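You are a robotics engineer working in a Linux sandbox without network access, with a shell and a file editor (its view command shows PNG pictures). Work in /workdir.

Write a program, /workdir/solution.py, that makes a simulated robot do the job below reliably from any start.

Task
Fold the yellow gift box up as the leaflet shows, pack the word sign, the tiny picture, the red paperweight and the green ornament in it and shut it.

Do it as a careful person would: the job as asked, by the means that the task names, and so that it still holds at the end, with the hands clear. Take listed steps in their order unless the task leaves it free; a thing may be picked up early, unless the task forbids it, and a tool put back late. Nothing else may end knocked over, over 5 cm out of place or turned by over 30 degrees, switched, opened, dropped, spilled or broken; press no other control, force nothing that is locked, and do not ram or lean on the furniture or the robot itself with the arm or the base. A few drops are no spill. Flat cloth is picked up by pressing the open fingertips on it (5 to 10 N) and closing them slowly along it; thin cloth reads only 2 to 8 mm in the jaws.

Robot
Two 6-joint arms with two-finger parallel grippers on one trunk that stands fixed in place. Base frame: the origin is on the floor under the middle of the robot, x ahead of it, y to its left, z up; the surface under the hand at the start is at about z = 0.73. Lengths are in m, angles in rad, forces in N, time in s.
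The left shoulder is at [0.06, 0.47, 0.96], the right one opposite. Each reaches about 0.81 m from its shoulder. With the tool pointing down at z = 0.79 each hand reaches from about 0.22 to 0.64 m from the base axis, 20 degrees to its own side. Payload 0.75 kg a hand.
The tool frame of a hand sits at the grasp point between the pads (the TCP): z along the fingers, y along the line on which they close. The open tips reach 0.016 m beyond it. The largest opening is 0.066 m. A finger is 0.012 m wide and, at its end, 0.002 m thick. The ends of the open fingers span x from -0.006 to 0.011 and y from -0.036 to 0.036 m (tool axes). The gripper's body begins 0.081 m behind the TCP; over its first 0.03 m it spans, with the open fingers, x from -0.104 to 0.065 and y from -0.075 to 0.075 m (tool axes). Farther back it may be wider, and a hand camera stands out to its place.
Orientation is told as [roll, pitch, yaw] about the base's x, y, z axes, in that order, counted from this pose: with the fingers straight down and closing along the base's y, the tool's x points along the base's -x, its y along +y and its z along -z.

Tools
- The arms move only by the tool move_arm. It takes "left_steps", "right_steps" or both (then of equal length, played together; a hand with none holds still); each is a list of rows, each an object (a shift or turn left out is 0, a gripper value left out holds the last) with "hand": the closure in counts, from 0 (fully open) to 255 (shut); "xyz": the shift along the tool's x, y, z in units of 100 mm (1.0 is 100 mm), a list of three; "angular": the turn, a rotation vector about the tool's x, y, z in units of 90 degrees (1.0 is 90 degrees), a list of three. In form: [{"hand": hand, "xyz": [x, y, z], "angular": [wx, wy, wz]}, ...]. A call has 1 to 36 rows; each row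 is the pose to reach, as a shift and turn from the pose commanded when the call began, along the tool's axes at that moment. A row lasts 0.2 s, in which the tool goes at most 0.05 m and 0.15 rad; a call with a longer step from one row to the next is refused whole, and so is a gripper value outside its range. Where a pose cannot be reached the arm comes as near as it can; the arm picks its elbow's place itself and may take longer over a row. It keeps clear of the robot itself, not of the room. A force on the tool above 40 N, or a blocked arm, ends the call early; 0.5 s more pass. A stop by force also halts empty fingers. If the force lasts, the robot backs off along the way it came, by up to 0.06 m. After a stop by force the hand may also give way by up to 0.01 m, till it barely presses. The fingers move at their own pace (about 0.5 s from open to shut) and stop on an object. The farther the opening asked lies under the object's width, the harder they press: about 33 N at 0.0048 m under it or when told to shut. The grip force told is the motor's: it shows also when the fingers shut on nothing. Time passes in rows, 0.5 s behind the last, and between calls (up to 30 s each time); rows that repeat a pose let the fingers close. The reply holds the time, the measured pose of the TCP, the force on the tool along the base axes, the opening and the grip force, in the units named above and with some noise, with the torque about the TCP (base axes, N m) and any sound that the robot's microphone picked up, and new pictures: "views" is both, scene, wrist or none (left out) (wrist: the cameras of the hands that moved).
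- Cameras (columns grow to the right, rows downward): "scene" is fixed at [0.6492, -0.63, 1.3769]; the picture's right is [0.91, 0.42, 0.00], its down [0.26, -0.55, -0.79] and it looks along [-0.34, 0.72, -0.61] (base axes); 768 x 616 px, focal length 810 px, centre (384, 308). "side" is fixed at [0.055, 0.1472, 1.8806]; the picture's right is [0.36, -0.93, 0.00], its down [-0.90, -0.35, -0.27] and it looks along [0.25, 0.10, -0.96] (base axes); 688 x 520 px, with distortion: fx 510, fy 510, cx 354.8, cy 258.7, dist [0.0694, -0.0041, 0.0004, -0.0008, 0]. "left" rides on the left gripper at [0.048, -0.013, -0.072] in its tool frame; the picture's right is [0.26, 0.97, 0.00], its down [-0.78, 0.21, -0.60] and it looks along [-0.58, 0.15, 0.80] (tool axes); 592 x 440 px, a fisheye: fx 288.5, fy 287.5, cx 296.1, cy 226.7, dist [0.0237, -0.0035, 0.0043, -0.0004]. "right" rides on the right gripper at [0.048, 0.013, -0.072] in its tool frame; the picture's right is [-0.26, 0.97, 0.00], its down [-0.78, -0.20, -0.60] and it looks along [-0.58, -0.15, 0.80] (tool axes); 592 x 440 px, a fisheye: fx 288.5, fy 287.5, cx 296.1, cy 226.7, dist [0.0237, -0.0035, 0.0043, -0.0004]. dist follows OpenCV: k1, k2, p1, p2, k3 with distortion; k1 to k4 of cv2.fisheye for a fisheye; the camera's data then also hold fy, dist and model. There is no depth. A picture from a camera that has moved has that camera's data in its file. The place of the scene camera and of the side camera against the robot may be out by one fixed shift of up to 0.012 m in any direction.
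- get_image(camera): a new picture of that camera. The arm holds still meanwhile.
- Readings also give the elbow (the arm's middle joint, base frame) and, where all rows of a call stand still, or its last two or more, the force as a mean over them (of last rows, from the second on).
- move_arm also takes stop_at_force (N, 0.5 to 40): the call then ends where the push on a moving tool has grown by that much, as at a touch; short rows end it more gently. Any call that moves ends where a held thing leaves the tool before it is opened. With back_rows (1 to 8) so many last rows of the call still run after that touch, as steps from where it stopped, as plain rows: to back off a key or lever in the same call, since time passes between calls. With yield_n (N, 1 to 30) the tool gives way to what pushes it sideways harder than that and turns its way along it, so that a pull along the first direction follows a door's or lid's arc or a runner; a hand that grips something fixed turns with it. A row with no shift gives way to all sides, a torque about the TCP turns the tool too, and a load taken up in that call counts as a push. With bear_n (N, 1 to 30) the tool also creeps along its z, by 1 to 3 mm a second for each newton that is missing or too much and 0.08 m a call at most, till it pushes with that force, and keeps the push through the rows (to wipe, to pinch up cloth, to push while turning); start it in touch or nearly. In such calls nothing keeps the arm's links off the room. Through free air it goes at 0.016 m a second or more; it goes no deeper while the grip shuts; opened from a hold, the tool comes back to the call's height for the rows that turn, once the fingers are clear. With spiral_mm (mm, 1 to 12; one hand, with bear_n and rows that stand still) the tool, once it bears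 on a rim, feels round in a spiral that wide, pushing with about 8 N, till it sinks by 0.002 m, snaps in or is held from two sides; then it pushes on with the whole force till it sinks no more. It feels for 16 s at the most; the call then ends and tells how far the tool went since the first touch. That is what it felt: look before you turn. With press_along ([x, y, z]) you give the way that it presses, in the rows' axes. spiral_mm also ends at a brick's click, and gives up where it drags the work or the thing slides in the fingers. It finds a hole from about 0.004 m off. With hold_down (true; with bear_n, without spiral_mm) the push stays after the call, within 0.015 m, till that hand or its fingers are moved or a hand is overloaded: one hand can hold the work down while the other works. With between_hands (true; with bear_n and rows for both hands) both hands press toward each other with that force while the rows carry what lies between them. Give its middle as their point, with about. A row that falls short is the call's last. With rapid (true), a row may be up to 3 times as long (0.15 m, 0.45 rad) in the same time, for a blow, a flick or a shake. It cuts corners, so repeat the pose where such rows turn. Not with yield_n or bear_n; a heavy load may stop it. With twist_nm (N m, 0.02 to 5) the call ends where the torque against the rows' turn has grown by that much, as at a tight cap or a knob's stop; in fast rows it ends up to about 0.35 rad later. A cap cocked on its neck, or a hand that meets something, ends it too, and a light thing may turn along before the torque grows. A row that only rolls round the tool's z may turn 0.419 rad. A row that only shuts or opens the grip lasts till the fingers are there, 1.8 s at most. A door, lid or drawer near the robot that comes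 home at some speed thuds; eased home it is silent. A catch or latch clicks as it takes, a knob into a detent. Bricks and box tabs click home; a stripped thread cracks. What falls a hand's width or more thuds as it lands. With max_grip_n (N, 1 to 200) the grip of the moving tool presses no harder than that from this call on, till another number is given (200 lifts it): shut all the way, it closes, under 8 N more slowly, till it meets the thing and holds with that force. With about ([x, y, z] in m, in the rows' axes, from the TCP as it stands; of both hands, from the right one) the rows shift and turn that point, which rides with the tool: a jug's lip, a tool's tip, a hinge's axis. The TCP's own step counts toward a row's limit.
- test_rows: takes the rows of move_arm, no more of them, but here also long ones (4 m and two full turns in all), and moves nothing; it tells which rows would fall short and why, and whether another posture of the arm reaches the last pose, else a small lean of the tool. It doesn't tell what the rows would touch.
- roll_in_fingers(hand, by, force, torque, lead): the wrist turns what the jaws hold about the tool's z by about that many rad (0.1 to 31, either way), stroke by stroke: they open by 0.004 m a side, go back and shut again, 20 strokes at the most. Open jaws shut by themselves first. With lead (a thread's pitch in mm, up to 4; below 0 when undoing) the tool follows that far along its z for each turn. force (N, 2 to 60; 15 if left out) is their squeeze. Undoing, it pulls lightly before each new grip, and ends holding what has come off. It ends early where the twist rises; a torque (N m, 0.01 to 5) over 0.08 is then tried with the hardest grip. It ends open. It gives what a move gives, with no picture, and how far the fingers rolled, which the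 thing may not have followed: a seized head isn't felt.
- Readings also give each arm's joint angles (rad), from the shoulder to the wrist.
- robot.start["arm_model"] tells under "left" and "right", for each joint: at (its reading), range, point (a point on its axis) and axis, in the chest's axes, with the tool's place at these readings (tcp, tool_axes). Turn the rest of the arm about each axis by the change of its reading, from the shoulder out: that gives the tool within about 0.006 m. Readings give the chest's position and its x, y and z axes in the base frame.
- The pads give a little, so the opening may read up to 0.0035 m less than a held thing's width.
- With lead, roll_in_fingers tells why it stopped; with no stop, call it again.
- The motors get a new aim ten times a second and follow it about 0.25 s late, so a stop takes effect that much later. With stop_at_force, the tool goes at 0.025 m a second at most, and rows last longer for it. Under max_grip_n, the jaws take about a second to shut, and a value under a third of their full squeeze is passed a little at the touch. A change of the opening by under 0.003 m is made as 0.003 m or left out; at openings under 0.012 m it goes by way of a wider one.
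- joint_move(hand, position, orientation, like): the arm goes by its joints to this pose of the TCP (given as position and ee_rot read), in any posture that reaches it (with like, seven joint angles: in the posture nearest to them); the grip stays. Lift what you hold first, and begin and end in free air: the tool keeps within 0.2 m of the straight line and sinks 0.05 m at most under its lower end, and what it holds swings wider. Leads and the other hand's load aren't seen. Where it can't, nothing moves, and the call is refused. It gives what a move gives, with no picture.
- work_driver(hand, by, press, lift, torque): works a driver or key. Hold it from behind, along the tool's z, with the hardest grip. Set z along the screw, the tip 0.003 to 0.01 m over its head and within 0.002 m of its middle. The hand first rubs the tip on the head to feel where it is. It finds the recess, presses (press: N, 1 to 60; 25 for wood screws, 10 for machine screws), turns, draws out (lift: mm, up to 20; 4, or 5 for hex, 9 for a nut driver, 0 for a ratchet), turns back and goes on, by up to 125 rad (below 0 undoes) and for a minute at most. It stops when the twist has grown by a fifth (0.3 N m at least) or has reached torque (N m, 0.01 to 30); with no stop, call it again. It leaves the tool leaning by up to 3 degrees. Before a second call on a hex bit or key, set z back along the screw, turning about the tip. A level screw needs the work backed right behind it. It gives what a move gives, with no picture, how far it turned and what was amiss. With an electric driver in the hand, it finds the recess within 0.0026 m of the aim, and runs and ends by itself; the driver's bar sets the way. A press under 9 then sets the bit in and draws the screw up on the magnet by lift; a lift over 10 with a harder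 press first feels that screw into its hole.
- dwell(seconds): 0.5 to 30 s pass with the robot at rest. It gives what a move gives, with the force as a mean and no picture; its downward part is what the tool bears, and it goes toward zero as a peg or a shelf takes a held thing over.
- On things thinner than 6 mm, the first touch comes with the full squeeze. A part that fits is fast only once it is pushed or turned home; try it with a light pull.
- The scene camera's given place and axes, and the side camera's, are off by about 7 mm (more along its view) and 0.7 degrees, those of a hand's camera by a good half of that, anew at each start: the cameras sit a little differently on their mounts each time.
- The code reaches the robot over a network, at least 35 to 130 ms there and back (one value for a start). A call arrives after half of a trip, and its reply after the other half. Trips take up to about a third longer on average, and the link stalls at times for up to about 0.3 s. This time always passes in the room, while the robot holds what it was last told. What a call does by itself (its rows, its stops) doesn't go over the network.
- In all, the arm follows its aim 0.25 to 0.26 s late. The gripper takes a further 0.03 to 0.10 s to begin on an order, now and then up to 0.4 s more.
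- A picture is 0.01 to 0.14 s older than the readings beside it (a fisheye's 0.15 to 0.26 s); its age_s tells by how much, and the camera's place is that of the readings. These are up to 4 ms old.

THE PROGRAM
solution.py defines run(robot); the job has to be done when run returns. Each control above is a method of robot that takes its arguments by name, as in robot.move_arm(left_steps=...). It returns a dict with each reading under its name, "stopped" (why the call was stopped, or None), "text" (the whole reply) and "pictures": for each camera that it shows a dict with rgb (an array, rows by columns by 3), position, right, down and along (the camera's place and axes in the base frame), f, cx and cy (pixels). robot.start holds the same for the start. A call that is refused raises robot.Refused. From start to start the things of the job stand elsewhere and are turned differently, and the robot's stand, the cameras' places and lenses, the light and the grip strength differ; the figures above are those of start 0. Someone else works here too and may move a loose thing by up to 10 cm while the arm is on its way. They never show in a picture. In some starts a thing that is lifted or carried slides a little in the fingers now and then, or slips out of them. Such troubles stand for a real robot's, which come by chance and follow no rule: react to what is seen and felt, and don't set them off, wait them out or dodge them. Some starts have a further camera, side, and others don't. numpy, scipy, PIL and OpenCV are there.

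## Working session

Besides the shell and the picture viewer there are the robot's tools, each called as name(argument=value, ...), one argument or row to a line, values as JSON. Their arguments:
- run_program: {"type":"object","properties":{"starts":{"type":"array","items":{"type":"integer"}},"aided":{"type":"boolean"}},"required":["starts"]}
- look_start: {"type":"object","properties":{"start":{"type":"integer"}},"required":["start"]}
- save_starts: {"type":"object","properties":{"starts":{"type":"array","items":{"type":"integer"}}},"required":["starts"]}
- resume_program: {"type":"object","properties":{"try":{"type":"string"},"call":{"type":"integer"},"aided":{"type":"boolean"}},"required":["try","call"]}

Start 0 reads:
time: 0.0
left_position: [0.3306, 0.1241, 1.0285]
left_ee_rot: [0.012, 0.01, -0.004]
left_wrist_force: [-0.3, 0.1, 0.2]
left_moment: [0.03, 0.05, 0.0]
left_opening: 0.0659
left_grasp_force: 0.0
left_joint angles: [0.908, 0.288, 0.0, 1.29, 0.0, 1.58, 0.902]
left_elbow: [0.148, 0.3579, 1.231]
right_position: [0.3331, -0.1161, 1.0244]
right_ee_rot: [-0.012, 0.009, 0.002]
right_wrist_force: [-0.4, -0.6, -0.3]
right_moment: [-0.02, 0.02, -0.02]
right_opening: 0.0659
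right_grasp_force: 0.0
right_joint angles: [0.915, 0.316, 0.0, 1.262, 0.0, 1.578, 0.911]
right_elbow: [0.1521, -0.351, 1.2269]
chest position: [0.0, -0.0001, 0.96]
chest axes: [[1.0, 0.0, 0.0], [0.0, 1.0, 0.0], [0.0, 0.0, 1.0]]
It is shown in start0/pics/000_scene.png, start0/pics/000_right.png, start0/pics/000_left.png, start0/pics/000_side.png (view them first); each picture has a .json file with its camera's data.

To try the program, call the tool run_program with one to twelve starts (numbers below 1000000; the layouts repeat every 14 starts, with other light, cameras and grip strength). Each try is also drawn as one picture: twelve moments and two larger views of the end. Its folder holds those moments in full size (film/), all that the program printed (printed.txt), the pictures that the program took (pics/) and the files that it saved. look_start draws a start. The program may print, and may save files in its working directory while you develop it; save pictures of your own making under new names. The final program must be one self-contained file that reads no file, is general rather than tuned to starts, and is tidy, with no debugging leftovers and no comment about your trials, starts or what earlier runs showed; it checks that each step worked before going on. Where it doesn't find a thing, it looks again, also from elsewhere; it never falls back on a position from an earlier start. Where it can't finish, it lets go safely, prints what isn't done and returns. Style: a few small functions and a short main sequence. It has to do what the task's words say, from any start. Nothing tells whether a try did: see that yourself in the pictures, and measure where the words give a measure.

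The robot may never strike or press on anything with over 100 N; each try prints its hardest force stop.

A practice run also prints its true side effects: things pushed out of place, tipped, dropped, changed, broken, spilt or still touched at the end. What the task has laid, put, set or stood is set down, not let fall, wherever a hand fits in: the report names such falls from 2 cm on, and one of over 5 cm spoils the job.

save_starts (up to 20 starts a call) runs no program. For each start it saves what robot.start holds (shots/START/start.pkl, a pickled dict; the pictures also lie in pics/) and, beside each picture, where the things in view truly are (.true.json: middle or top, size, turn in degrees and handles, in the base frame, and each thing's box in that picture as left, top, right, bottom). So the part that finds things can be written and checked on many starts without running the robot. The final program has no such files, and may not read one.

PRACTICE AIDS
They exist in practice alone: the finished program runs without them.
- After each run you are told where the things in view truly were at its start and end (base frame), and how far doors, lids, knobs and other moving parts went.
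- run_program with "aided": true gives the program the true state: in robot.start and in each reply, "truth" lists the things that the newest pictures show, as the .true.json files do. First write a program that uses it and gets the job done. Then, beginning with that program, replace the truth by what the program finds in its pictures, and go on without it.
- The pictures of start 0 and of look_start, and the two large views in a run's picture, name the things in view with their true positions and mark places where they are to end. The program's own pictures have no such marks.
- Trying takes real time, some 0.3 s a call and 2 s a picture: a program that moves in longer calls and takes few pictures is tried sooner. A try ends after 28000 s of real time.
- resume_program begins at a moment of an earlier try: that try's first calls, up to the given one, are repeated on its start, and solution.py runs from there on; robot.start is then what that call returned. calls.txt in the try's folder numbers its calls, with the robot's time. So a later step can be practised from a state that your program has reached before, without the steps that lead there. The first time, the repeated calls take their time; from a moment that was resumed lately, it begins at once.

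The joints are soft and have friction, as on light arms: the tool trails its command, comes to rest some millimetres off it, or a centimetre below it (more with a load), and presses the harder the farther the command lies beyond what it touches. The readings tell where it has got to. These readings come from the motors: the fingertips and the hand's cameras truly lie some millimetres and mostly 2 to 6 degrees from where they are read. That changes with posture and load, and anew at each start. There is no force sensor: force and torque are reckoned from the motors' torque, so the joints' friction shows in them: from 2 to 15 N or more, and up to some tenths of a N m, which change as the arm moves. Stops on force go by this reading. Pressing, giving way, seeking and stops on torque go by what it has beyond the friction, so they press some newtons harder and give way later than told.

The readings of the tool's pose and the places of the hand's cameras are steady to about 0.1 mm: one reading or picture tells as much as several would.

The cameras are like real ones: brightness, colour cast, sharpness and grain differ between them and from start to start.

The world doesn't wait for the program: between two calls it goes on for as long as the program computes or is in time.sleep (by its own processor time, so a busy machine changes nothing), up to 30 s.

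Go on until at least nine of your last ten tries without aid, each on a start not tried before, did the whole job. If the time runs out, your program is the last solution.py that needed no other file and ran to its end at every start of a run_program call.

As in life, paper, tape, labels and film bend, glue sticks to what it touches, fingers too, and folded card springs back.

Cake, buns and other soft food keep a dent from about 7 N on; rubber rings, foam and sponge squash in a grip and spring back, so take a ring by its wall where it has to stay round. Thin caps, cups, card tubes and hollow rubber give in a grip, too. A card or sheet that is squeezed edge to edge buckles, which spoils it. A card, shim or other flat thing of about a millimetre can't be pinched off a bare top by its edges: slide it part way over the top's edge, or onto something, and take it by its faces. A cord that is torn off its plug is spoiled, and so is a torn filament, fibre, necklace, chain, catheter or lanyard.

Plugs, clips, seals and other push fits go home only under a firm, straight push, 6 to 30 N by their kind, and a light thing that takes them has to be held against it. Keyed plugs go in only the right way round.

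```bash
cd /workdir; ls -laR . | head -60; nproc; free -g; python3 -c "import sys,cv2,numpy,scipy;print(sys.version,cv2.__version__,numpy.__version__,scipy.__version__)"
```

```text
.:
total 16
drwxr-xr-x  4 agent agent 4096 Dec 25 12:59 .
drwxr-xr-x 22 root  root  4096 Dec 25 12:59 ..
drwxr-xr-x  2 agent agent 4096 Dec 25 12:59 pics
drwxr-xr-x  3 agent agent 4096 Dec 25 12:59 start0

./pics:
total 8
drwxr-xr-x 2 agent agent 4096 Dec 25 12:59 .
drwxr-xr-x 4 agent agent 4096 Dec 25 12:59 ..

./start0:
total 12
drwxr-xr-x 3 agent agent 4096 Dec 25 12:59 .
drwxr-xr-x 4 agent agent 4096 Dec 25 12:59 ..
drwxr-xr-x 2 agent agent 4096 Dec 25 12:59 pics

./start0/pics:
total 1980
drwxr-xr-x 2 agent agent   4096 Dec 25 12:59 .
drwxr-xr-x 3 agent agent   4096 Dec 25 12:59 ..
-rw-r--r-- 1 agent agent    274 Jan  1  1970 000_left.json
-rw-r--r-- 1 agent agent 404066 Jan  1  1970 000_left.png
-rw-r--r-- 1 agent agent    276 Jan  1  1970 000_right.json
-rw-r--r-- 1 agent agent 380931 Jan  1  1970 000_right.png
-rw-r--r-- 1 agent agent    194 Jan  1  1970 000_scene.json
-rw-r--r-- 1 agent agent 684679 Jan  1  1970 000_scene.png
-rw-r--r-- 1 agent agent    276 Jan  1  1970 000_side.json
-rw-r--r-- 1 agent agent 520482 Jan  1  1970 000_side.png
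2
               total        used        free      shared  buff/cache   available
Mem:               3           0           3           0           0           3
Swap:              0           0           0
3.13.15 (main, Aug  5 2026, 12:25:43) [GCC 15.3.0] 4.12.0 2.3.5 1.16.1
```

View /workdir/start0/pics/000_scene.png

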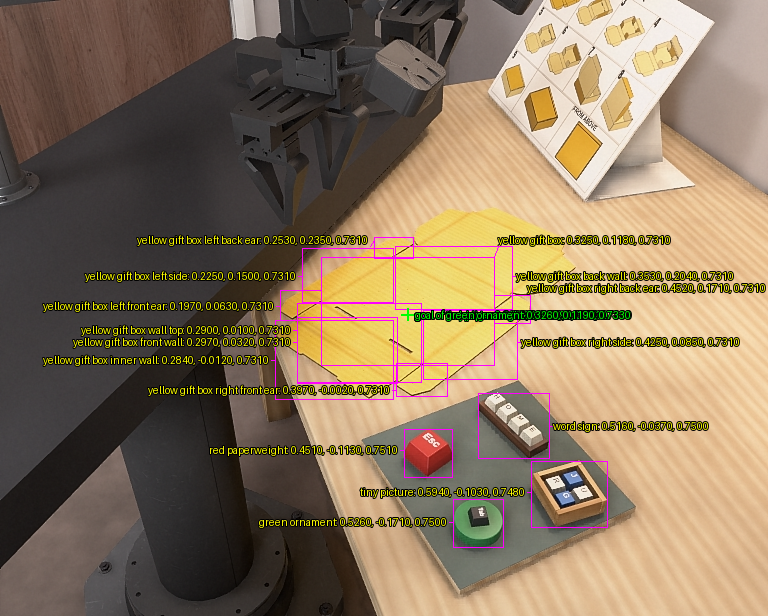

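View /workdir/start0/pics/000_side.png

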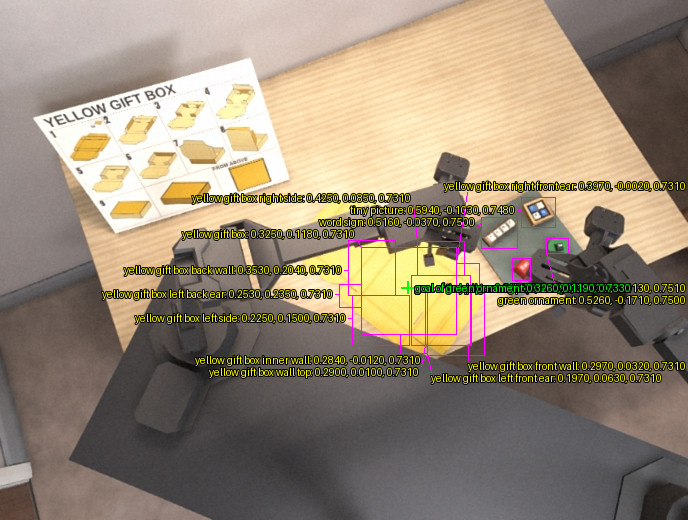

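View /workdir/start0/pics/000_left.png

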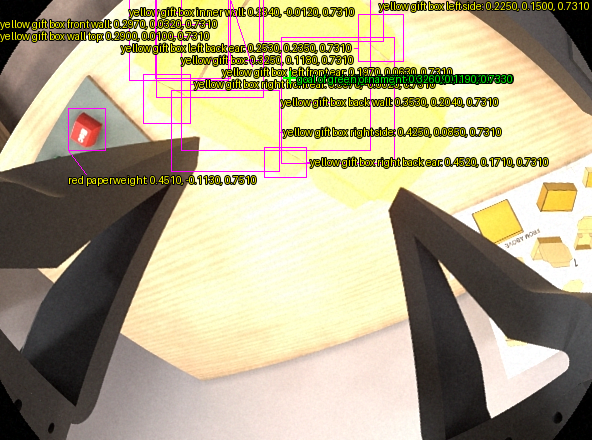

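View /workdir/start0/pics/000_right.png

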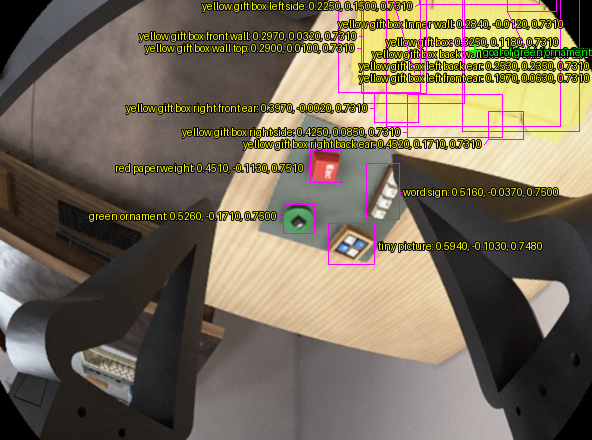

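save_starts(
  starts=[0,1,2,3,4,5,6,7,8,9,10,11,12,13],
)

```text
shots/0: start.pkl, pics/000_scene.true.json, pics/000_right.true.json, pics/000_left.true.json, pics/000_side.true.json
shots/1: start.pkl, pics/000_scene.true.json, pics/000_right.true.json, pics/000_left.true.json, pics/000_side.true.json
shots/2: start.pkl, pics/000_scene.true.json, pics/000_right.true.json, pics/000_left.true.json, pics/000_side.true.json
shots/3: start.pkl, pics/000_scene.true.json, pics/000_right.true.json, pics/000_left.true.json, pics/000_side.true.json
shots/4: start.pkl, pics/000_scene.true.json, pics/000_right.true.json, pics/000_left.true.json, pics/000_side.true.json
shots/5: start.pkl, pics/000_scene.true.json, pics/000_right.true.json, pics/000_left.true.json, pics/000_side.true.json
shots/6: start.pkl, pics/000_scene.true.json, pics/000_right.true.json, pics/000_left.true.json, pics/000_side.true.json
shots/7: start.pkl, pics/000_scene.true.json, pics/000_right.true.json, pics/000_left.true.json, pics/000_side.true.json
shots/8: start.pkl, pics/000_scene.true.json, pics/000_right.true.json, pics/000_left.true.json, pics/000_side.true.json
shots/9: start.pkl, pics/000_scene.true.json, pics/000_right.true.json, pics/000_left.true.json, pics/000_side.true.json
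shots/10: start.pkl, pics/000_scene.true.json, pics/000_right.true.json, pics/000_left.true.json, pics/000_side.true.json
shots/11: start.pkl, pics/000_scene.true.json, pics/000_right.true.json, pics/000_left.true.json, pics/000_side.true.json
shots/12: start.pkl, pics/000_scene.true.json, pics/000_right.true.json, pics/000_left.true.json, pics/000_side.true.json
shots/13: start.pkl, pics/000_scene.true.json, pics/000_right.true.json, pics/000_left.true.json, pics/000_side.true.json
```

```bash
cd /workdir; cat start0/pics/*.json; ls -R shots | head -40
```

```text
{"position": [0.2826, 0.1098, 1.1011], "right": [-0.2528, 0.9674, 0.0139], "down": [0.7824, 0.1959, 0.5912], "along": [0.5692, 0.1604, -0.8065], "f": 288.5, "cx": 296.1, "cy": 226.7, "fy": 287.5, "dist": [0.0237, -0.0035, 0.0043, -0.0004], "model": "fisheye", "age_s": 0.22}{"position": [0.2844, -0.1026, 1.0993], "right": [0.254, 0.9671, -0.0153], "down": [0.7812, -0.1958, 0.5928], "along": [0.5704, -0.1626, -0.8052], "f": 288.5, "cx": 296.1, "cy": 226.7, "fy": 287.5, "dist": [0.0237, -0.0035, 0.0043, -0.0004], "model": "fisheye", "age_s": 0.24}{"position": [0.6492, -0.63, 1.3769], "right": [0.906, 0.4233, 0.0], "down": [0.258, -0.5522, -0.7928], "along": [-0.3356, 0.7183, -0.6095], "f": 810.2, "cx": 384.0, "cy": 308.0, "age_s": 0.127}{"position": [0.055, 0.1472, 1.8806], "right": [0.3638, -0.9315, 0.0], "down": [-0.8979, -0.3507, -0.2661], "along": [0.2479, 0.0968, -0.9639], "f": 510.0, "cx": 354.8, "cy": 258.7, "fy": 510.0, "dist": [0.0694, -0.0041, 0.0004, -0.0008, 0], "model": "radial", "age_s": 0.114}shots:
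0
1
10
11
12
13
2
3
4
5
6
7
8
9

shots/0:
pics
start.pkl

shots/0/pics:
000_left.json
000_left.png
000_left.true.json
000_right.json
000_right.png
000_right.true.json
000_scene.json
000_scene.png
000_scene.true.json
000_side.json
000_side.png
000_side.true.json

shots/1:
pics
start.pkl

shots/1/pics:
000_left.json
```

```bash
cd /workdir; cat shots/0/pics/000_scene.true.json; echo; python3 -c "
import pickle
d=pickle.load(open('shots/0/start.pkl','rb'))
for k,v in d.items():
    if k=='pictures':
        for c,p in v.items(): print(c,{a:(b if a!='rgb' else b.shape) for a,b in p.items()})
    else: print(k,v)
"
```

```text
{"time_s": 0.0, "things": [{"name": "yellow gift box", "centre": [0.325, 0.118, 0.731], "size": [0.171, 0.141, 0.003], "yaw": -18.0, "tilt": 0, "foot_top_z": [0.73, 0.733], "box": [321, 257, 494, 365]}, {"name": "word sign", "centre": [0.516, -0.037, 0.75], "size": [0.084, 0.026, 0.022], "yaw": -32.0, "tilt": 0, "foot_top_z": [0.739, 0.761], "box": [478, 393, 549, 458]}, {"name": "yellow gift box inside", "top": [0.326, 0.119, 0.733], "size": [0.144, 0.104], "yaw": -18.0}, {"name": "tiny picture", "centre": [0.594, -0.103, 0.748], "size": [0.052, 0.052, 0.019], "yaw": -46.0, "tilt": 0, "foot_top_z": [0.739, 0.758], "box": [531, 461, 607, 527]}, {"name": "red paperweight", "centre": [0.451, -0.113, 0.751], "size": [0.036, 0.036, 0.024], "yaw": -24.0, "tilt": 0, "foot_top_z": [0.739, 0.763], "box": [404, 429, 452, 477]}, {"name": "green ornament", "centre": [0.526, -0.171, 0.75], "size": [0.046, 0.046, 0.022], "yaw": -58.0, "tilt": 0, "foot_top_z": [0.739, 0.761], "box": [453, 499, 503, 547]}, {"name": "yellow gift box back wall", "centre": [0.353, 0.204, 0.731], "moves": "turns", "axis": [0.95, -0.31, 0.0], "pivot": [0.347, 0.185, 0.731], "now": -0.0,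 "shut_open": [90.0, 0.0], "box": [395, 246, 512, 309]}, {"name": "yellow gift box right side", "centre": [0.425, 0.085, 0.731], "moves": "turns", "axis": [-0.31, -0.95, 0.0], "pivot": [0.406, 0.091, 0.731], "now": 0.0, "shut_open": [90.0, 0.0], "box": [423, 310, 517, 379]}, {"name": "yellow gift box inner wall", "centre": [0.284, -0.012, 0.731], "handles": [[0.28, -0.022, 0.731]], "moves": "turns", "axis": [-0.95, 0.31, 0.0], "pivot": [0.289, 0.007, 0.731], "now": 0.0, "shut_open": [90.0, 0.0], "box": [275, 320, 393, 399]}, {"name": "yellow gift box front wall", "centre": [0.297, 0.032, 0.731], "moves": "turns", "axis": [-0.95, 0.31, 0.0], "pivot": [0.303, 0.05, 0.731], "now": -0.0, "shut_open": [90.0, 0.0], "box": [297, 303, 421, 382]}, {"name": "yellow gift box left side", "centre": [0.225, 0.15, 0.731], "moves": "turns", "axis": [0.31, 0.95, 0.0], "pivot": [0.244, 0.144, 0.731], "now": 0.0, "shut_open": [90.0, 0.0], "box": [302, 248, 393, 302]}, {"name": "yellow gift box right front ear", "centre": [0.397, -0.002, 0.731], "handles": [[0.387, -0.018, 0.731]], "moves": "turns", "axis": [-0.95, 0.31, 0.0], "pivot": [0.405, 0.021, 0.731], "now": 0.0, "shut_open": [90.0, 0.0], "box": [396, 363, 447, 396]}, {"name": "yellow gift box wall top", "centre": [0.29, 0.01, 0.731], "moves": "turns", "axis": [-0.95, 0.31, 0.0], "pivot": [0.292, 0.013, 0.731], "now": -0.0, "shut_open": [90.0, 0.0], "box": [297, 317, 397, 383]}, {"name": "yellow gift box right back ear", "centre": [0.452, 0.171, 0.731], "handles": [[0.453, 0.187, 0.731]], "moves": "turns", "axis": [0.95, -0.31, 0.0], "pivot": [0.446, 0.149, 0.731], "now": 0.0, "shut_open": [90.0, 0.0], "box": [494, 295, 530, 323]}, {"name": "yellow gift box left back ear", "centre": [0.253, 0.235, 0.731], "handles": [[0.265, 0.248, 0.731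]], "moves": "turns", "axis": [0.95, -0.31, 0.0], "pivot": [0.245, 0.214, 0.731], "now": 0.0, "shut_open": [90.0, 0.0], "box": [374, 237, 413, 258]}, {"name": "yellow gift box left front ear", "centre": [0.197, 0.063, 0.731], "handles": [[0.199, 0.043, 0.731]], "moves": "turns", "axis": [-0.95, 0.31, 0.0], "pivot": [0.204, 0.086, 0.731], "now": 0.0, "shut_open": [90.0, 0.0], "box": [280, 290, 321, 320]}]}
stopped None
text time: 0.0
left_position: [0.3306, 0.1241, 1.0285]
left_ee_rot: [0.012, 0.01, -0.004]
left_wrist_force: [-0.3, 0.1, 0.2]
left_moment: [0.03, 0.05, 0.0]
left_opening: 0.0659
left_grasp_force: 0.0
left_joint angles: [0.908, 0.288, 0.0, 1.29, 0.0, 1.58, 0.902]
left_elbow: [0.148, 0.3579, 1.231]
right_position: [0.3331, -0.1161, 1.0244]
right_ee_rot: [-0.012, 0.009, 0.002]
right_wrist_force: [-0.4, -0.6, -0.3]
right_moment: [-0.02, 0.02, -0.02]
right_opening: 0.0659
right_grasp_force: 0.0
right_joint angles: [0.915, 0.316, 0.0, 1.262, 0.0, 1.578, 0.911]
right_elbow: [0.1521, -0.351, 1.2269]
chest position: [0.0, -0.0001, 0.96]
chest axes: [[1.0, 0.0, 0.0], [0.0, 1.0, 0.0], [0.0, 0.0, 1.0]]
time 0.0
left_position [0.3306, 0.1241, 1.0285]
left_ee_rot [0.012, 0.01, -0.004]
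left_wrist_force [-0.3, 0.1, 0.2]
left_moment [0.03, 0.05, 0.0]
left_opening 0.0659
left_grasp_force 0.0
left_joint angles [0.908, 0.288, 0.0, 1.29, 0.0, 1.58, 0.902]
left_elbow [0.148, 0.3579, 1.231]
right_position [0.3331, -0.1161, 1.0244]
right_ee_rot [-0.012, 0.009, 0.002]
right_wrist_force [-0.4, -0.6, -0.3]
right_moment [-0.02, 0.02, -0.02]
right_opening 0.0659
right_grasp_force 0.0
right_joint angles [0.915, 0.316, 0.0, 1.262, 0.0, 1.578, 0.911]
right_elbow [0.1521, -0.351, 1.2269]
chest position [0.0, -0.0001, 0.96]
chest axes [[1.0, 0.0, 0.0], [0.0, 1.0, 0.0], [0.0, 0.0, 1.0]]
scene {'position': array([ 0.6492, -0.63  ,  1.3769]), 'right': array([0.906 , 0.4233, 0.    ]), 'down': array([ 0.258 , -0.5522, -0.7928]), 'along': array([-0.3356,  0.7183, -0.6095]), 'f': 810.2, 'cx': 384.0, 'cy': 308.0, 'age_s': 0.127, 'rgb': (616, 768, 3)}
right {'position': array([ 0.2844, -0.1026,  1.0993]), 'right': array([ 0.254 ,  0.9671, -0.0153]), 'down': array([ 0.7812, -0.1958,  0.5928]), 'along': array([ 0.5704, -0.1626, -0.8052]), 'f': 288.5, 'cx': 296.1, 'cy': 226.7, 'fy': 287.5, 'dist': array([ 0.0237, -0.0035,  0.0043, -0.0004]), 'model': 'fisheye', 'age_s': 0.24, 'rgb': (440, 592, 3)}
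left {'position': array([0.2826, 0.1098, 1.1011]), 'right': array([-0.2528,  0.9674,  0.0139]), 'down': array([0.7824, 0.1959, 0.5912]), 'along': array([ 0.5692,  0.1604, -0.8065]), 'f': 288.5, 'cx': 296.1, 'cy': 226.7, 'fy': 287.5, 'dist': array([ 0.0237, -0.0035,  0.0043, -0.0004]), 'model': 'fisheye', 'age_s': 0.22, 'rgb': (440, 592, 3)}
side {'position': array([0.055 , 0.1472, 1.8806]), 'right': array([ 0.3638, -0.9315,  0.    ]), 'down': array([-0.8979, -0.3507, -0.2661]), 'along': array([ 0.2479,  0.0968, -0.9639]), 'f': 510.0, 'cx': 354.8, 'cy': 258.7, 'fy': 510.0, 'dist': array([ 0.0694, -0.0041,  0.0004, -0.0008,  0.    ]), 'model': 'radial', 'age_s': 0.114, 'rgb': (520, 688, 3)}
arm_model {'left': {'at': [0.90687, 0.28833, 0.0, 1.29067, 0.00035, 1.57917, 0.90268], 'range': [[-3.05433, 3.05433], [-1.81514, 1.22173], [0.0, 0.0], [0.03491, 3.10669], [-3.05433, 3.05433], [-1.8326, 2.19911], [-3.05433, 3.05433]], 'point': [[0.06, 0.47, -0.048], [0.06, 0.47, 0.0], [0.06, 0.47, 0.0], [0.1477, 0.3579, 0.2707], [0.271, 0.2004, 0.2691], [0.3326, 0.1216, 0.2683], [0.3315, 0.1229, 0.1635]], 'axis': [[0.0, 0.0, -1.0], [0.7876, 0.6162, 0.0], [0.0, 0.0, 0.0], [0.7876, 0.6162, 0.0], [-0.6162, 0.7876, 0.0081], [0.7876, 0.6162, -0.0004], [0.0105, -0.0128, 0.9999]], 'slides': [False, False, False, False, False, False, False], 'tcp': [0.3306, 0.1241, 0.0685], 'tool_axes': [[-0.9999, 0.0033, 0.0098], [0.0034, 0.9999, 0.0128], [-0.0098, 0.0128, -0.9999]]}, 'right': {'at': [0.91455, 0.3166, 0.0, 1.2624, -0.0007, 1.57778, 0.91141], 'range': [[-3.05433, 3.05433], [-1.81514, 1.22173], [0.0, 0.0], [0.03491, 3.10669], [-3.05433, 3.05433], [-1.8326, 2.19911], [-3.05433, 3.05433]], 'point': [[0.06, -0.47, -0.0481], [0.06, -0.47, 0.0], [0.06, -0.47, 0.0], [0.1515, -0.3512, 0.2665], [0.2736,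 -0.1927, 0.2649], [0.3346, -0.1135, 0.2641], [0.3337, -0.1148, 0.1594]], 'axis': [[0.0, 0.0, 1.0], [-0.7923, 0.6102, 0.0], [0.0, 0.0, 0.0], [-0.7923, 0.6102, 0.0], [0.6101, 0.7923, -0.0082], [-0.7923, 0.6102, -0.0007], [-0.0086, -0.0124, -0.9999]], 'slides': [False, False, False, False, False, False, False], 'tcp': [0.3329, -0.116, 0.0644], 'tool_axes': [[-1.0, -0.0022, 0.0079], [-0.0023, 0.9999, -0.0124], [-0.0079, -0.0124, -0.9999]]}}
```

View /workdir/shots/0/pics/000_scene.png

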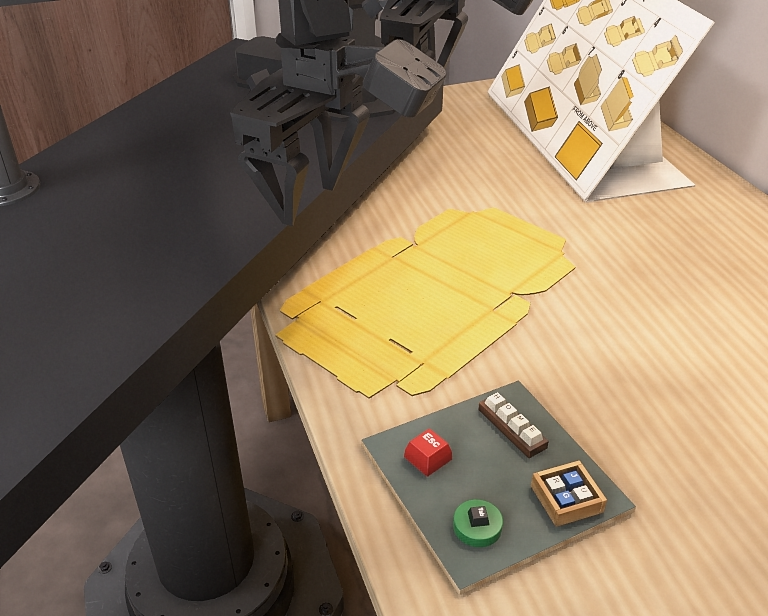

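```bash
cd /workdir; python3 -c "
import cv2, numpy as np, os
for cam in ['scene','side']:
    ims=[]
    for s in range(14):
        p=f'shots/{s}/pics/000_{cam}.png'
        im=cv2.imread(p) if os.path.exists(p) else np.zeros((400,500,3),np.uint8)
        im=cv2.resize(im,(500,400),interpolation=cv2.INTER_AREA)
        cv2.putText(im,str(s),(10,30),0,1,(0,0,255),2)
        ims.append(im)
    ims+= [np.zeros_like(ims[0])]*2
    cv2.imwrite(f'pics/all_{cam}.png',np.vstack([np.hstack(ims[i*4:i*4+4]) for i in range(4)]))
"
python3 -c "
import json,pickle
for s in range(14):
    t=json.load(open(f'/workdir/shots/{s}/pics/000_scene.true.json'))['things']
    d=pickle.load(open(f'/workdir/shots/{s}/start.pkl','rb'))
    print(s, list(d['pictures']), d['pictures']['scene']['position'], d['pictures']['scene']['f'], d['left_position'], d['right_position'], d['chest position'])
    for x in t:
        if 'size' in x: print('   ',x['name'],x.get('centre',x.get('top')),x['size'],x['yaw'],x.get('foot_top_z'))
"
```

```text
0 ['scene', 'right', 'left', 'side'] [ 0.6492 -0.63    1.3769] 810.2 [0.3306, 0.1241, 1.0285] [0.3331, -0.1161, 1.0244] [0.0, -0.0001, 0.96]
    yellow gift box [0.325, 0.118, 0.731] [0.171, 0.141, 0.003] -18.0 [0.73, 0.733]
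    word sign [0.516, -0.037, 0.75] [0.084, 0.026, 0.022] -32.0 [0.739, 0.761]
    yellow gift box inside [0.326, 0.119, 0.733] [0.144, 0.104] -18.0 None
    tiny picture [0.594, -0.103, 0.748] [0.052, 0.052, 0.019] -46.0 [0.739, 0.758]
    red paperweight [0.451, -0.113, 0.751] [0.036, 0.036, 0.024] -24.0 [0.739, 0.763]
    green ornament [0.526, -0.171, 0.75] [0.046, 0.046, 0.022] -58.0 [0.739, 0.761]
1 ['scene', 'right', 'left', 'side'] [0.9744 0.1304 1.6469] 567.1 [0.3323, 0.1194, 1.0144] [0.3245, -0.1387, 1.0274] [-0.0001, -0.0002, 0.9602]
    yellow gift box [0.292, 0.093, 0.731] [0.171, 0.141, 0.003] -47.0 [0.73, 0.733]
    word sign [0.559, -0.056, 0.75] [0.084, 0.026, 0.022] -60.0 [0.739, 0.761]
    yellow gift box inside [0.293, 0.094, 0.733] [0.144, 0.104] -47.0 None
    tiny picture [0.596, -0.151, 0.748] [0.052, 0.052, 0.019] -74.0 [0.739, 0.758]
    red paperweight [0.466, -0.092, 0.751] [0.036, 0.036, 0.024] -52.0 [0.739, 0.763]
    green ornament [0.504, -0.179, 0.75] [0.046, 0.046, 0.022] -86.0 [0.739, 0.761]
2 ['scene', 'right', 'left', 'side'] [1.0665 0.0489 1.547 ] 601.1 [0.3816, 0.168, 0.9676] [0.3736, -0.1837, 0.9837] [0.0001, -0.0, 0.96]
    yellow gift box [0.311, 0.103, 0.731] [0.171, 0.141, 0.003] -35.0 [0.73, 0.733]
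    word sign [0.566, -0.016, 0.75] [0.084, 0.026, 0.022] -58.0 [0.739, 0.761]
    yellow gift box inside [0.312, 0.104, 0.733] [0.144, 0.104] -35.0 None
    tiny picture [0.607, -0.11, 0.748] [0.052, 0.052, 0.019] -72.0 [0.739, 0.758]
    red paperweight [0.474, -0.056, 0.751] [0.036, 0.036, 0.024] -50.0 [0.739, 0.763]
    green ornament [0.516, -0.141, 0.75] [0.046, 0.046, 0.022] -84.0 [0.739, 0.761]
3 ['scene', 'right', 'left', 'side'] [ 0.5877 -0.3758  1.6845] 583.1 [0.3215, 0.1469, 1.0307] [0.4125, -0.1843, 0.9606] [0.0001, 0.0, 0.9598]
    yellow gift box [0.287, 0.104, 0.731] [0.171, 0.141, 0.003] -31.0 [0.73, 0.733]
    word sign [0.517, -0.06, 0.75] [0.084, 0.026, 0.022] -41.0 [0.739, 0.761]
    yellow gift box inside [0.288, 0.105, 0.733] [0.144, 0.104] -31.0 None
    tiny picture [0.584, -0.138, 0.748] [0.052, 0.052, 0.019] -55.0 [0.739, 0.758]
    red paperweight [0.441, -0.125, 0.751] [0.036, 0.036, 0.024] -33.0 [0.739, 0.763]
    green ornament [0.506, -0.194, 0.75] [0.046, 0.046, 0.022] -67.0 [0.739, 0.761]
    gift board [0.508, -0.123, 0.734] [0.2, 0.2, 0.009] -47.0 [0.73, 0.739]
4 ['scene', 'right', 'left', 'side'] [ 0.8633 -0.2648  1.639 ] 644.1 [0.3878, 0.1513, 0.9767] [0.3287, -0.1266, 1.0373] [0.0001, -0.0001, 0.96]
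    yellow gift box [0.311, 0.161, 0.731] [0.171, 0.141, 0.003] -33.0 [0.73, 0.733]
    word sign [0.598, -0.034, 0.75] [0.084, 0.026, 0.022] -64.0 [0.739, 0.761]
    yellow gift box inside [0.312, 0.163, 0.733] [0.144, 0.104] -33.0 None
    tiny picture [0.629, -0.131, 0.748] [0.052, 0.052, 0.019] -78.0 [0.739, 0.758]
    red paperweight [0.503, -0.064, 0.751] [0.036, 0.036, 0.024] -56.0 [0.739, 0.763]
    green ornament [0.536, -0.153, 0.75] [0.046, 0.046, 0.022] -90.0 [0.739, 0.761]
5 ['scene', 'right', 'left', 'side'] [0.3519 0.8795 1.4048] 692.4 [0.352, 0.007, 0.9651] [0.3423, -0.4005, 1.0518] [-0.0001, -0.0001, 0.9602]
    yellow gift box [0.329, -0.023, 0.731] [0.171, 0.141, 0.003] -89.0 [0.73, 0.733]
    word sign [0.449, -0.223, 0.75] [0.084, 0.026, 0.022] -79.0 [0.739, 0.761]
    yellow gift box inside [0.331, -0.023, 0.733] [0.144, 0.104] -89.0 None
    tiny picture [0.452, -0.325, 0.748] [0.052, 0.052, 0.019] -93.0 [0.739, 0.758]
    red paperweight [0.349, -0.226, 0.751] [0.036, 0.036, 0.024] -71.0 [0.739, 0.763]
    green ornament [0.357, -0.321, 0.75] [0.046, 0.046, 0.022] -105.0 [0.739, 0.761]
6 ['scene', 'right', 'left', 'side'] [ 0.8225 -0.564   1.93  ] 846.2 [0.3732, 0.1862, 0.9659] [0.3206, -0.1475, 1.0079] [0.0, -0.0001, 0.9601]
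    yellow gift box [0.335, 0.173, 0.731] [0.171, 0.141, 0.003] -9.0 [0.73, 0.733]
    word sign [0.516, -0.043, 0.75] [0.084, 0.026, 0.022] -36.0 [0.739, 0.761]
    yellow gift box inside [0.335, 0.175, 0.733] [0.144, 0.104] -9.0 None
    tiny picture [0.588, -0.115, 0.748] [0.052, 0.052, 0.019] -50.0 [0.739, 0.758]
    red paperweight [0.445, -0.113, 0.751] [0.036, 0.036, 0.024] -28.0 [0.739, 0.763]
    green ornament [0.515, -0.177, 0.75] [0.046, 0.046, 0.022] -62.0 [0.739, 0.761]
7 ['scene', 'right', 'left', 'side'] [ 0.4864 -0.9697  1.486 ] 846.2 [0.3724, 0.1879, 0.9809] [0.3434, -0.6967, 1.0506] [-0.0001, 0.0002, 0.9599]
    yellow gift box [0.352, 0.197, 0.731] [0.171, 0.141, 0.003] -55.0 [0.73, 0.733]
    word sign [0.506, -0.021, 0.75] [0.084, 0.026, 0.022] -32.0 [0.739, 0.761]
    yellow gift box inside [0.353, 0.198, 0.733] [0.144, 0.104] -55.0 None
    tiny picture [0.583, -0.088, 0.748] [0.052, 0.052, 0.019] -46.0 [0.739, 0.758]
    red paperweight [0.44, -0.096, 0.751] [0.036, 0.036, 0.024] -24.0 [0.739, 0.763]
    green ornament [0.515, -0.155, 0.75] [0.046, 0.046, 0.022] -58.0 [0.739, 0.761]
8 ['scene', 'right', 'left', 'side'] [ 0.8404 -0.4864  1.4114] 726.1 [0.3667, 0.199, 1.0205] [0.32, -0.1488, 1.0237] [0.0001, 0.0001, 0.96]
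    yellow gift box [0.382, 0.159, 0.731] [0.171, 0.141, 0.003] -84.0 [0.73, 0.733]
    word sign [0.541, -0.05, 0.75] [0.084, 0.026, 0.022] -53.0 [0.739, 0.761]
    yellow gift box inside [0.384, 0.159, 0.733] [0.144, 0.104] -84.0 None
    tiny picture [0.589, -0.14, 0.748] [0.052, 0.052, 0.019] -67.0 [0.739, 0.758]
    red paperweight [0.453, -0.096, 0.751] [0.036, 0.036, 0.024] -45.0 [0.739, 0.763]
    green ornament [0.501, -0.178, 0.75] [0.046, 0.046, 0.022] -79.0 [0.739, 0.761]
9 ['scene', 'right', 'left', 'side'] [ 0.5508 -0.4636  1.6111] 562.0 [0.3204, 0.1493, 1.0273] [0.3299, -0.1248, 1.0305] [0.0, 0.0, 0.9601]
    yellow gift box [0.392, 0.174, 0.731] [0.171, 0.141, 0.003] -21.0 [0.73, 0.733]
    word sign [0.552, -0.026, 0.75] [0.084, 0.026, 0.022] -42.0 [0.739, 0.761]
    yellow gift box inside [0.393, 0.176, 0.733] [0.144, 0.104] -21.0 None
    tiny picture [0.616, -0.106, 0.748] [0.052, 0.052, 0.019] -56.0 [0.739, 0.758]
    red paperweight [0.474, -0.089, 0.751] [0.036, 0.036, 0.024] -34.0 [0.739, 0.763]
    green ornament [0.537, -0.16, 0.75] [0.046, 0.046, 0.022] -68.0 [0.739, 0.761]
    gift board [0.541, -0.089, 0.734] [0.2, 0.2, 0.009] -48.0 [0.73, 0.739]
10 ['scene', 'right', 'left', 'side'] [ 1.0151 -0.8229  1.5498] 846.2 [0.3773, 0.1758, 0.9664] [0.316, -0.157, 1.0418] [-0.0001, -0.0, 0.9599]
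    yellow gift box [0.384, 0.079, 0.731] [0.171, 0.141, 0.003] -34.0 [0.73, 0.733]
    word sign [0.606, -0.049, 0.75] [0.084, 0.026, 0.022] -56.0 [0.739, 0.761]
    yellow gift box inside [0.385, 0.08, 0.733] [0.144, 0.104] -34.0 None
    tiny picture [0.65, -0.141, 0.748] [0.052, 0.052, 0.019] -70.0 [0.739, 0.758]
    red paperweight [0.516, -0.092, 0.751] [0.036, 0.036, 0.024] -48.0 [0.739, 0.763]
    green ornament [0.561, -0.176, 0.75] [0.046, 0.046, 0.022] -82.0 [0.739, 0.761]
11 ['scene', 'right', 'left', 'side'] [ 1.0954 -0.1901  1.455 ] 617.9 [0.2766, 0.0827, 1.0603] [0.3614, -0.2086, 1.0369] [0.0, -0.0001, 0.96]
    yellow gift box [0.377, 0.061, 0.731] [0.171, 0.141, 0.003] -60.0 [0.73, 0.733]
    word sign [0.537, -0.069, 0.75] [0.084, 0.026, 0.022] -48.0 [0.739, 0.761]
    yellow gift box inside [0.378, 0.062, 0.733] [0.144, 0.104] -60.0 None
    tiny picture [0.592, -0.154, 0.748] [0.052, 0.052, 0.019] -62.0 [0.739, 0.758]
    red paperweight [0.453, -0.123, 0.751] [0.036, 0.036, 0.024] -40.0 [0.739, 0.763]
    green ornament [0.508, -0.2, 0.75] [0.046, 0.046, 0.022] -74.0 [0.739, 0.761]
    gift board [0.52, -0.13, 0.734] [0.2, 0.2, 0.009] -54.0 [0.73, 0.739]
12 ['scene', 'right', 'left', 'side'] [-0.78    0.6062  2.1579] 846.2 [0.3197, 0.1496, 1.0455] [0.3309, -0.1216, 1.0333] [-0.0001, -0.0, 0.9599]
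    yellow gift box [0.383, 0.166, 0.731] [0.171, 0.141, 0.003] -31.0 [0.73, 0.733]
    word sign [0.507, -0.035, 0.75] [0.084, 0.026, 0.022] -30.0 [0.739, 0.761]
    yellow gift box inside [0.384, 0.167, 0.733] [0.144, 0.104] -31.0 None
    tiny picture [0.586, -0.099, 0.748] [0.052, 0.052, 0.019] -44.0 [0.739, 0.758]
    red paperweight [0.444, -0.113, 0.751] [0.036, 0.036, 0.024] -22.0 [0.739, 0.763]
    green ornament [0.521, -0.169, 0.75] [0.046, 0.046, 0.022] -56.0 [0.739, 0.761]
    gift board [0.51, -0.099, 0.734] [0.2, 0.2, 0.009] -36.0 [0.73, 0.739]
13 ['scene', 'right', 'left', 'side'] [ 0.6495 -0.6227  1.4175] 812.4 [0.385, 0.1602, 0.9854] [0.3367, -0.1017, 0.9966] [0.0, 0.0001, 0.96]
    yellow gift box [0.362, 0.204, 0.731] [0.171, 0.141, 0.003] -74.0 [0.73, 0.733]
    word sign [0.504, -0.056, 0.75] [0.084, 0.026, 0.022] -33.0 [0.739, 0.761]
    yellow gift box inside [0.364, 0.204, 0.733] [0.144, 0.104] -74.0 None
    tiny picture [0.58, -0.123, 0.748] [0.052, 0.052, 0.019] -47.0 [0.739, 0.758]
    red paperweight [0.437, -0.131, 0.751] [0.036, 0.036, 0.024] -25.0 [0.739, 0.763]
    green ornament [0.511, -0.19, 0.75] [0.046, 0.046, 0.022] -59.0 [0.739, 0.761]
```

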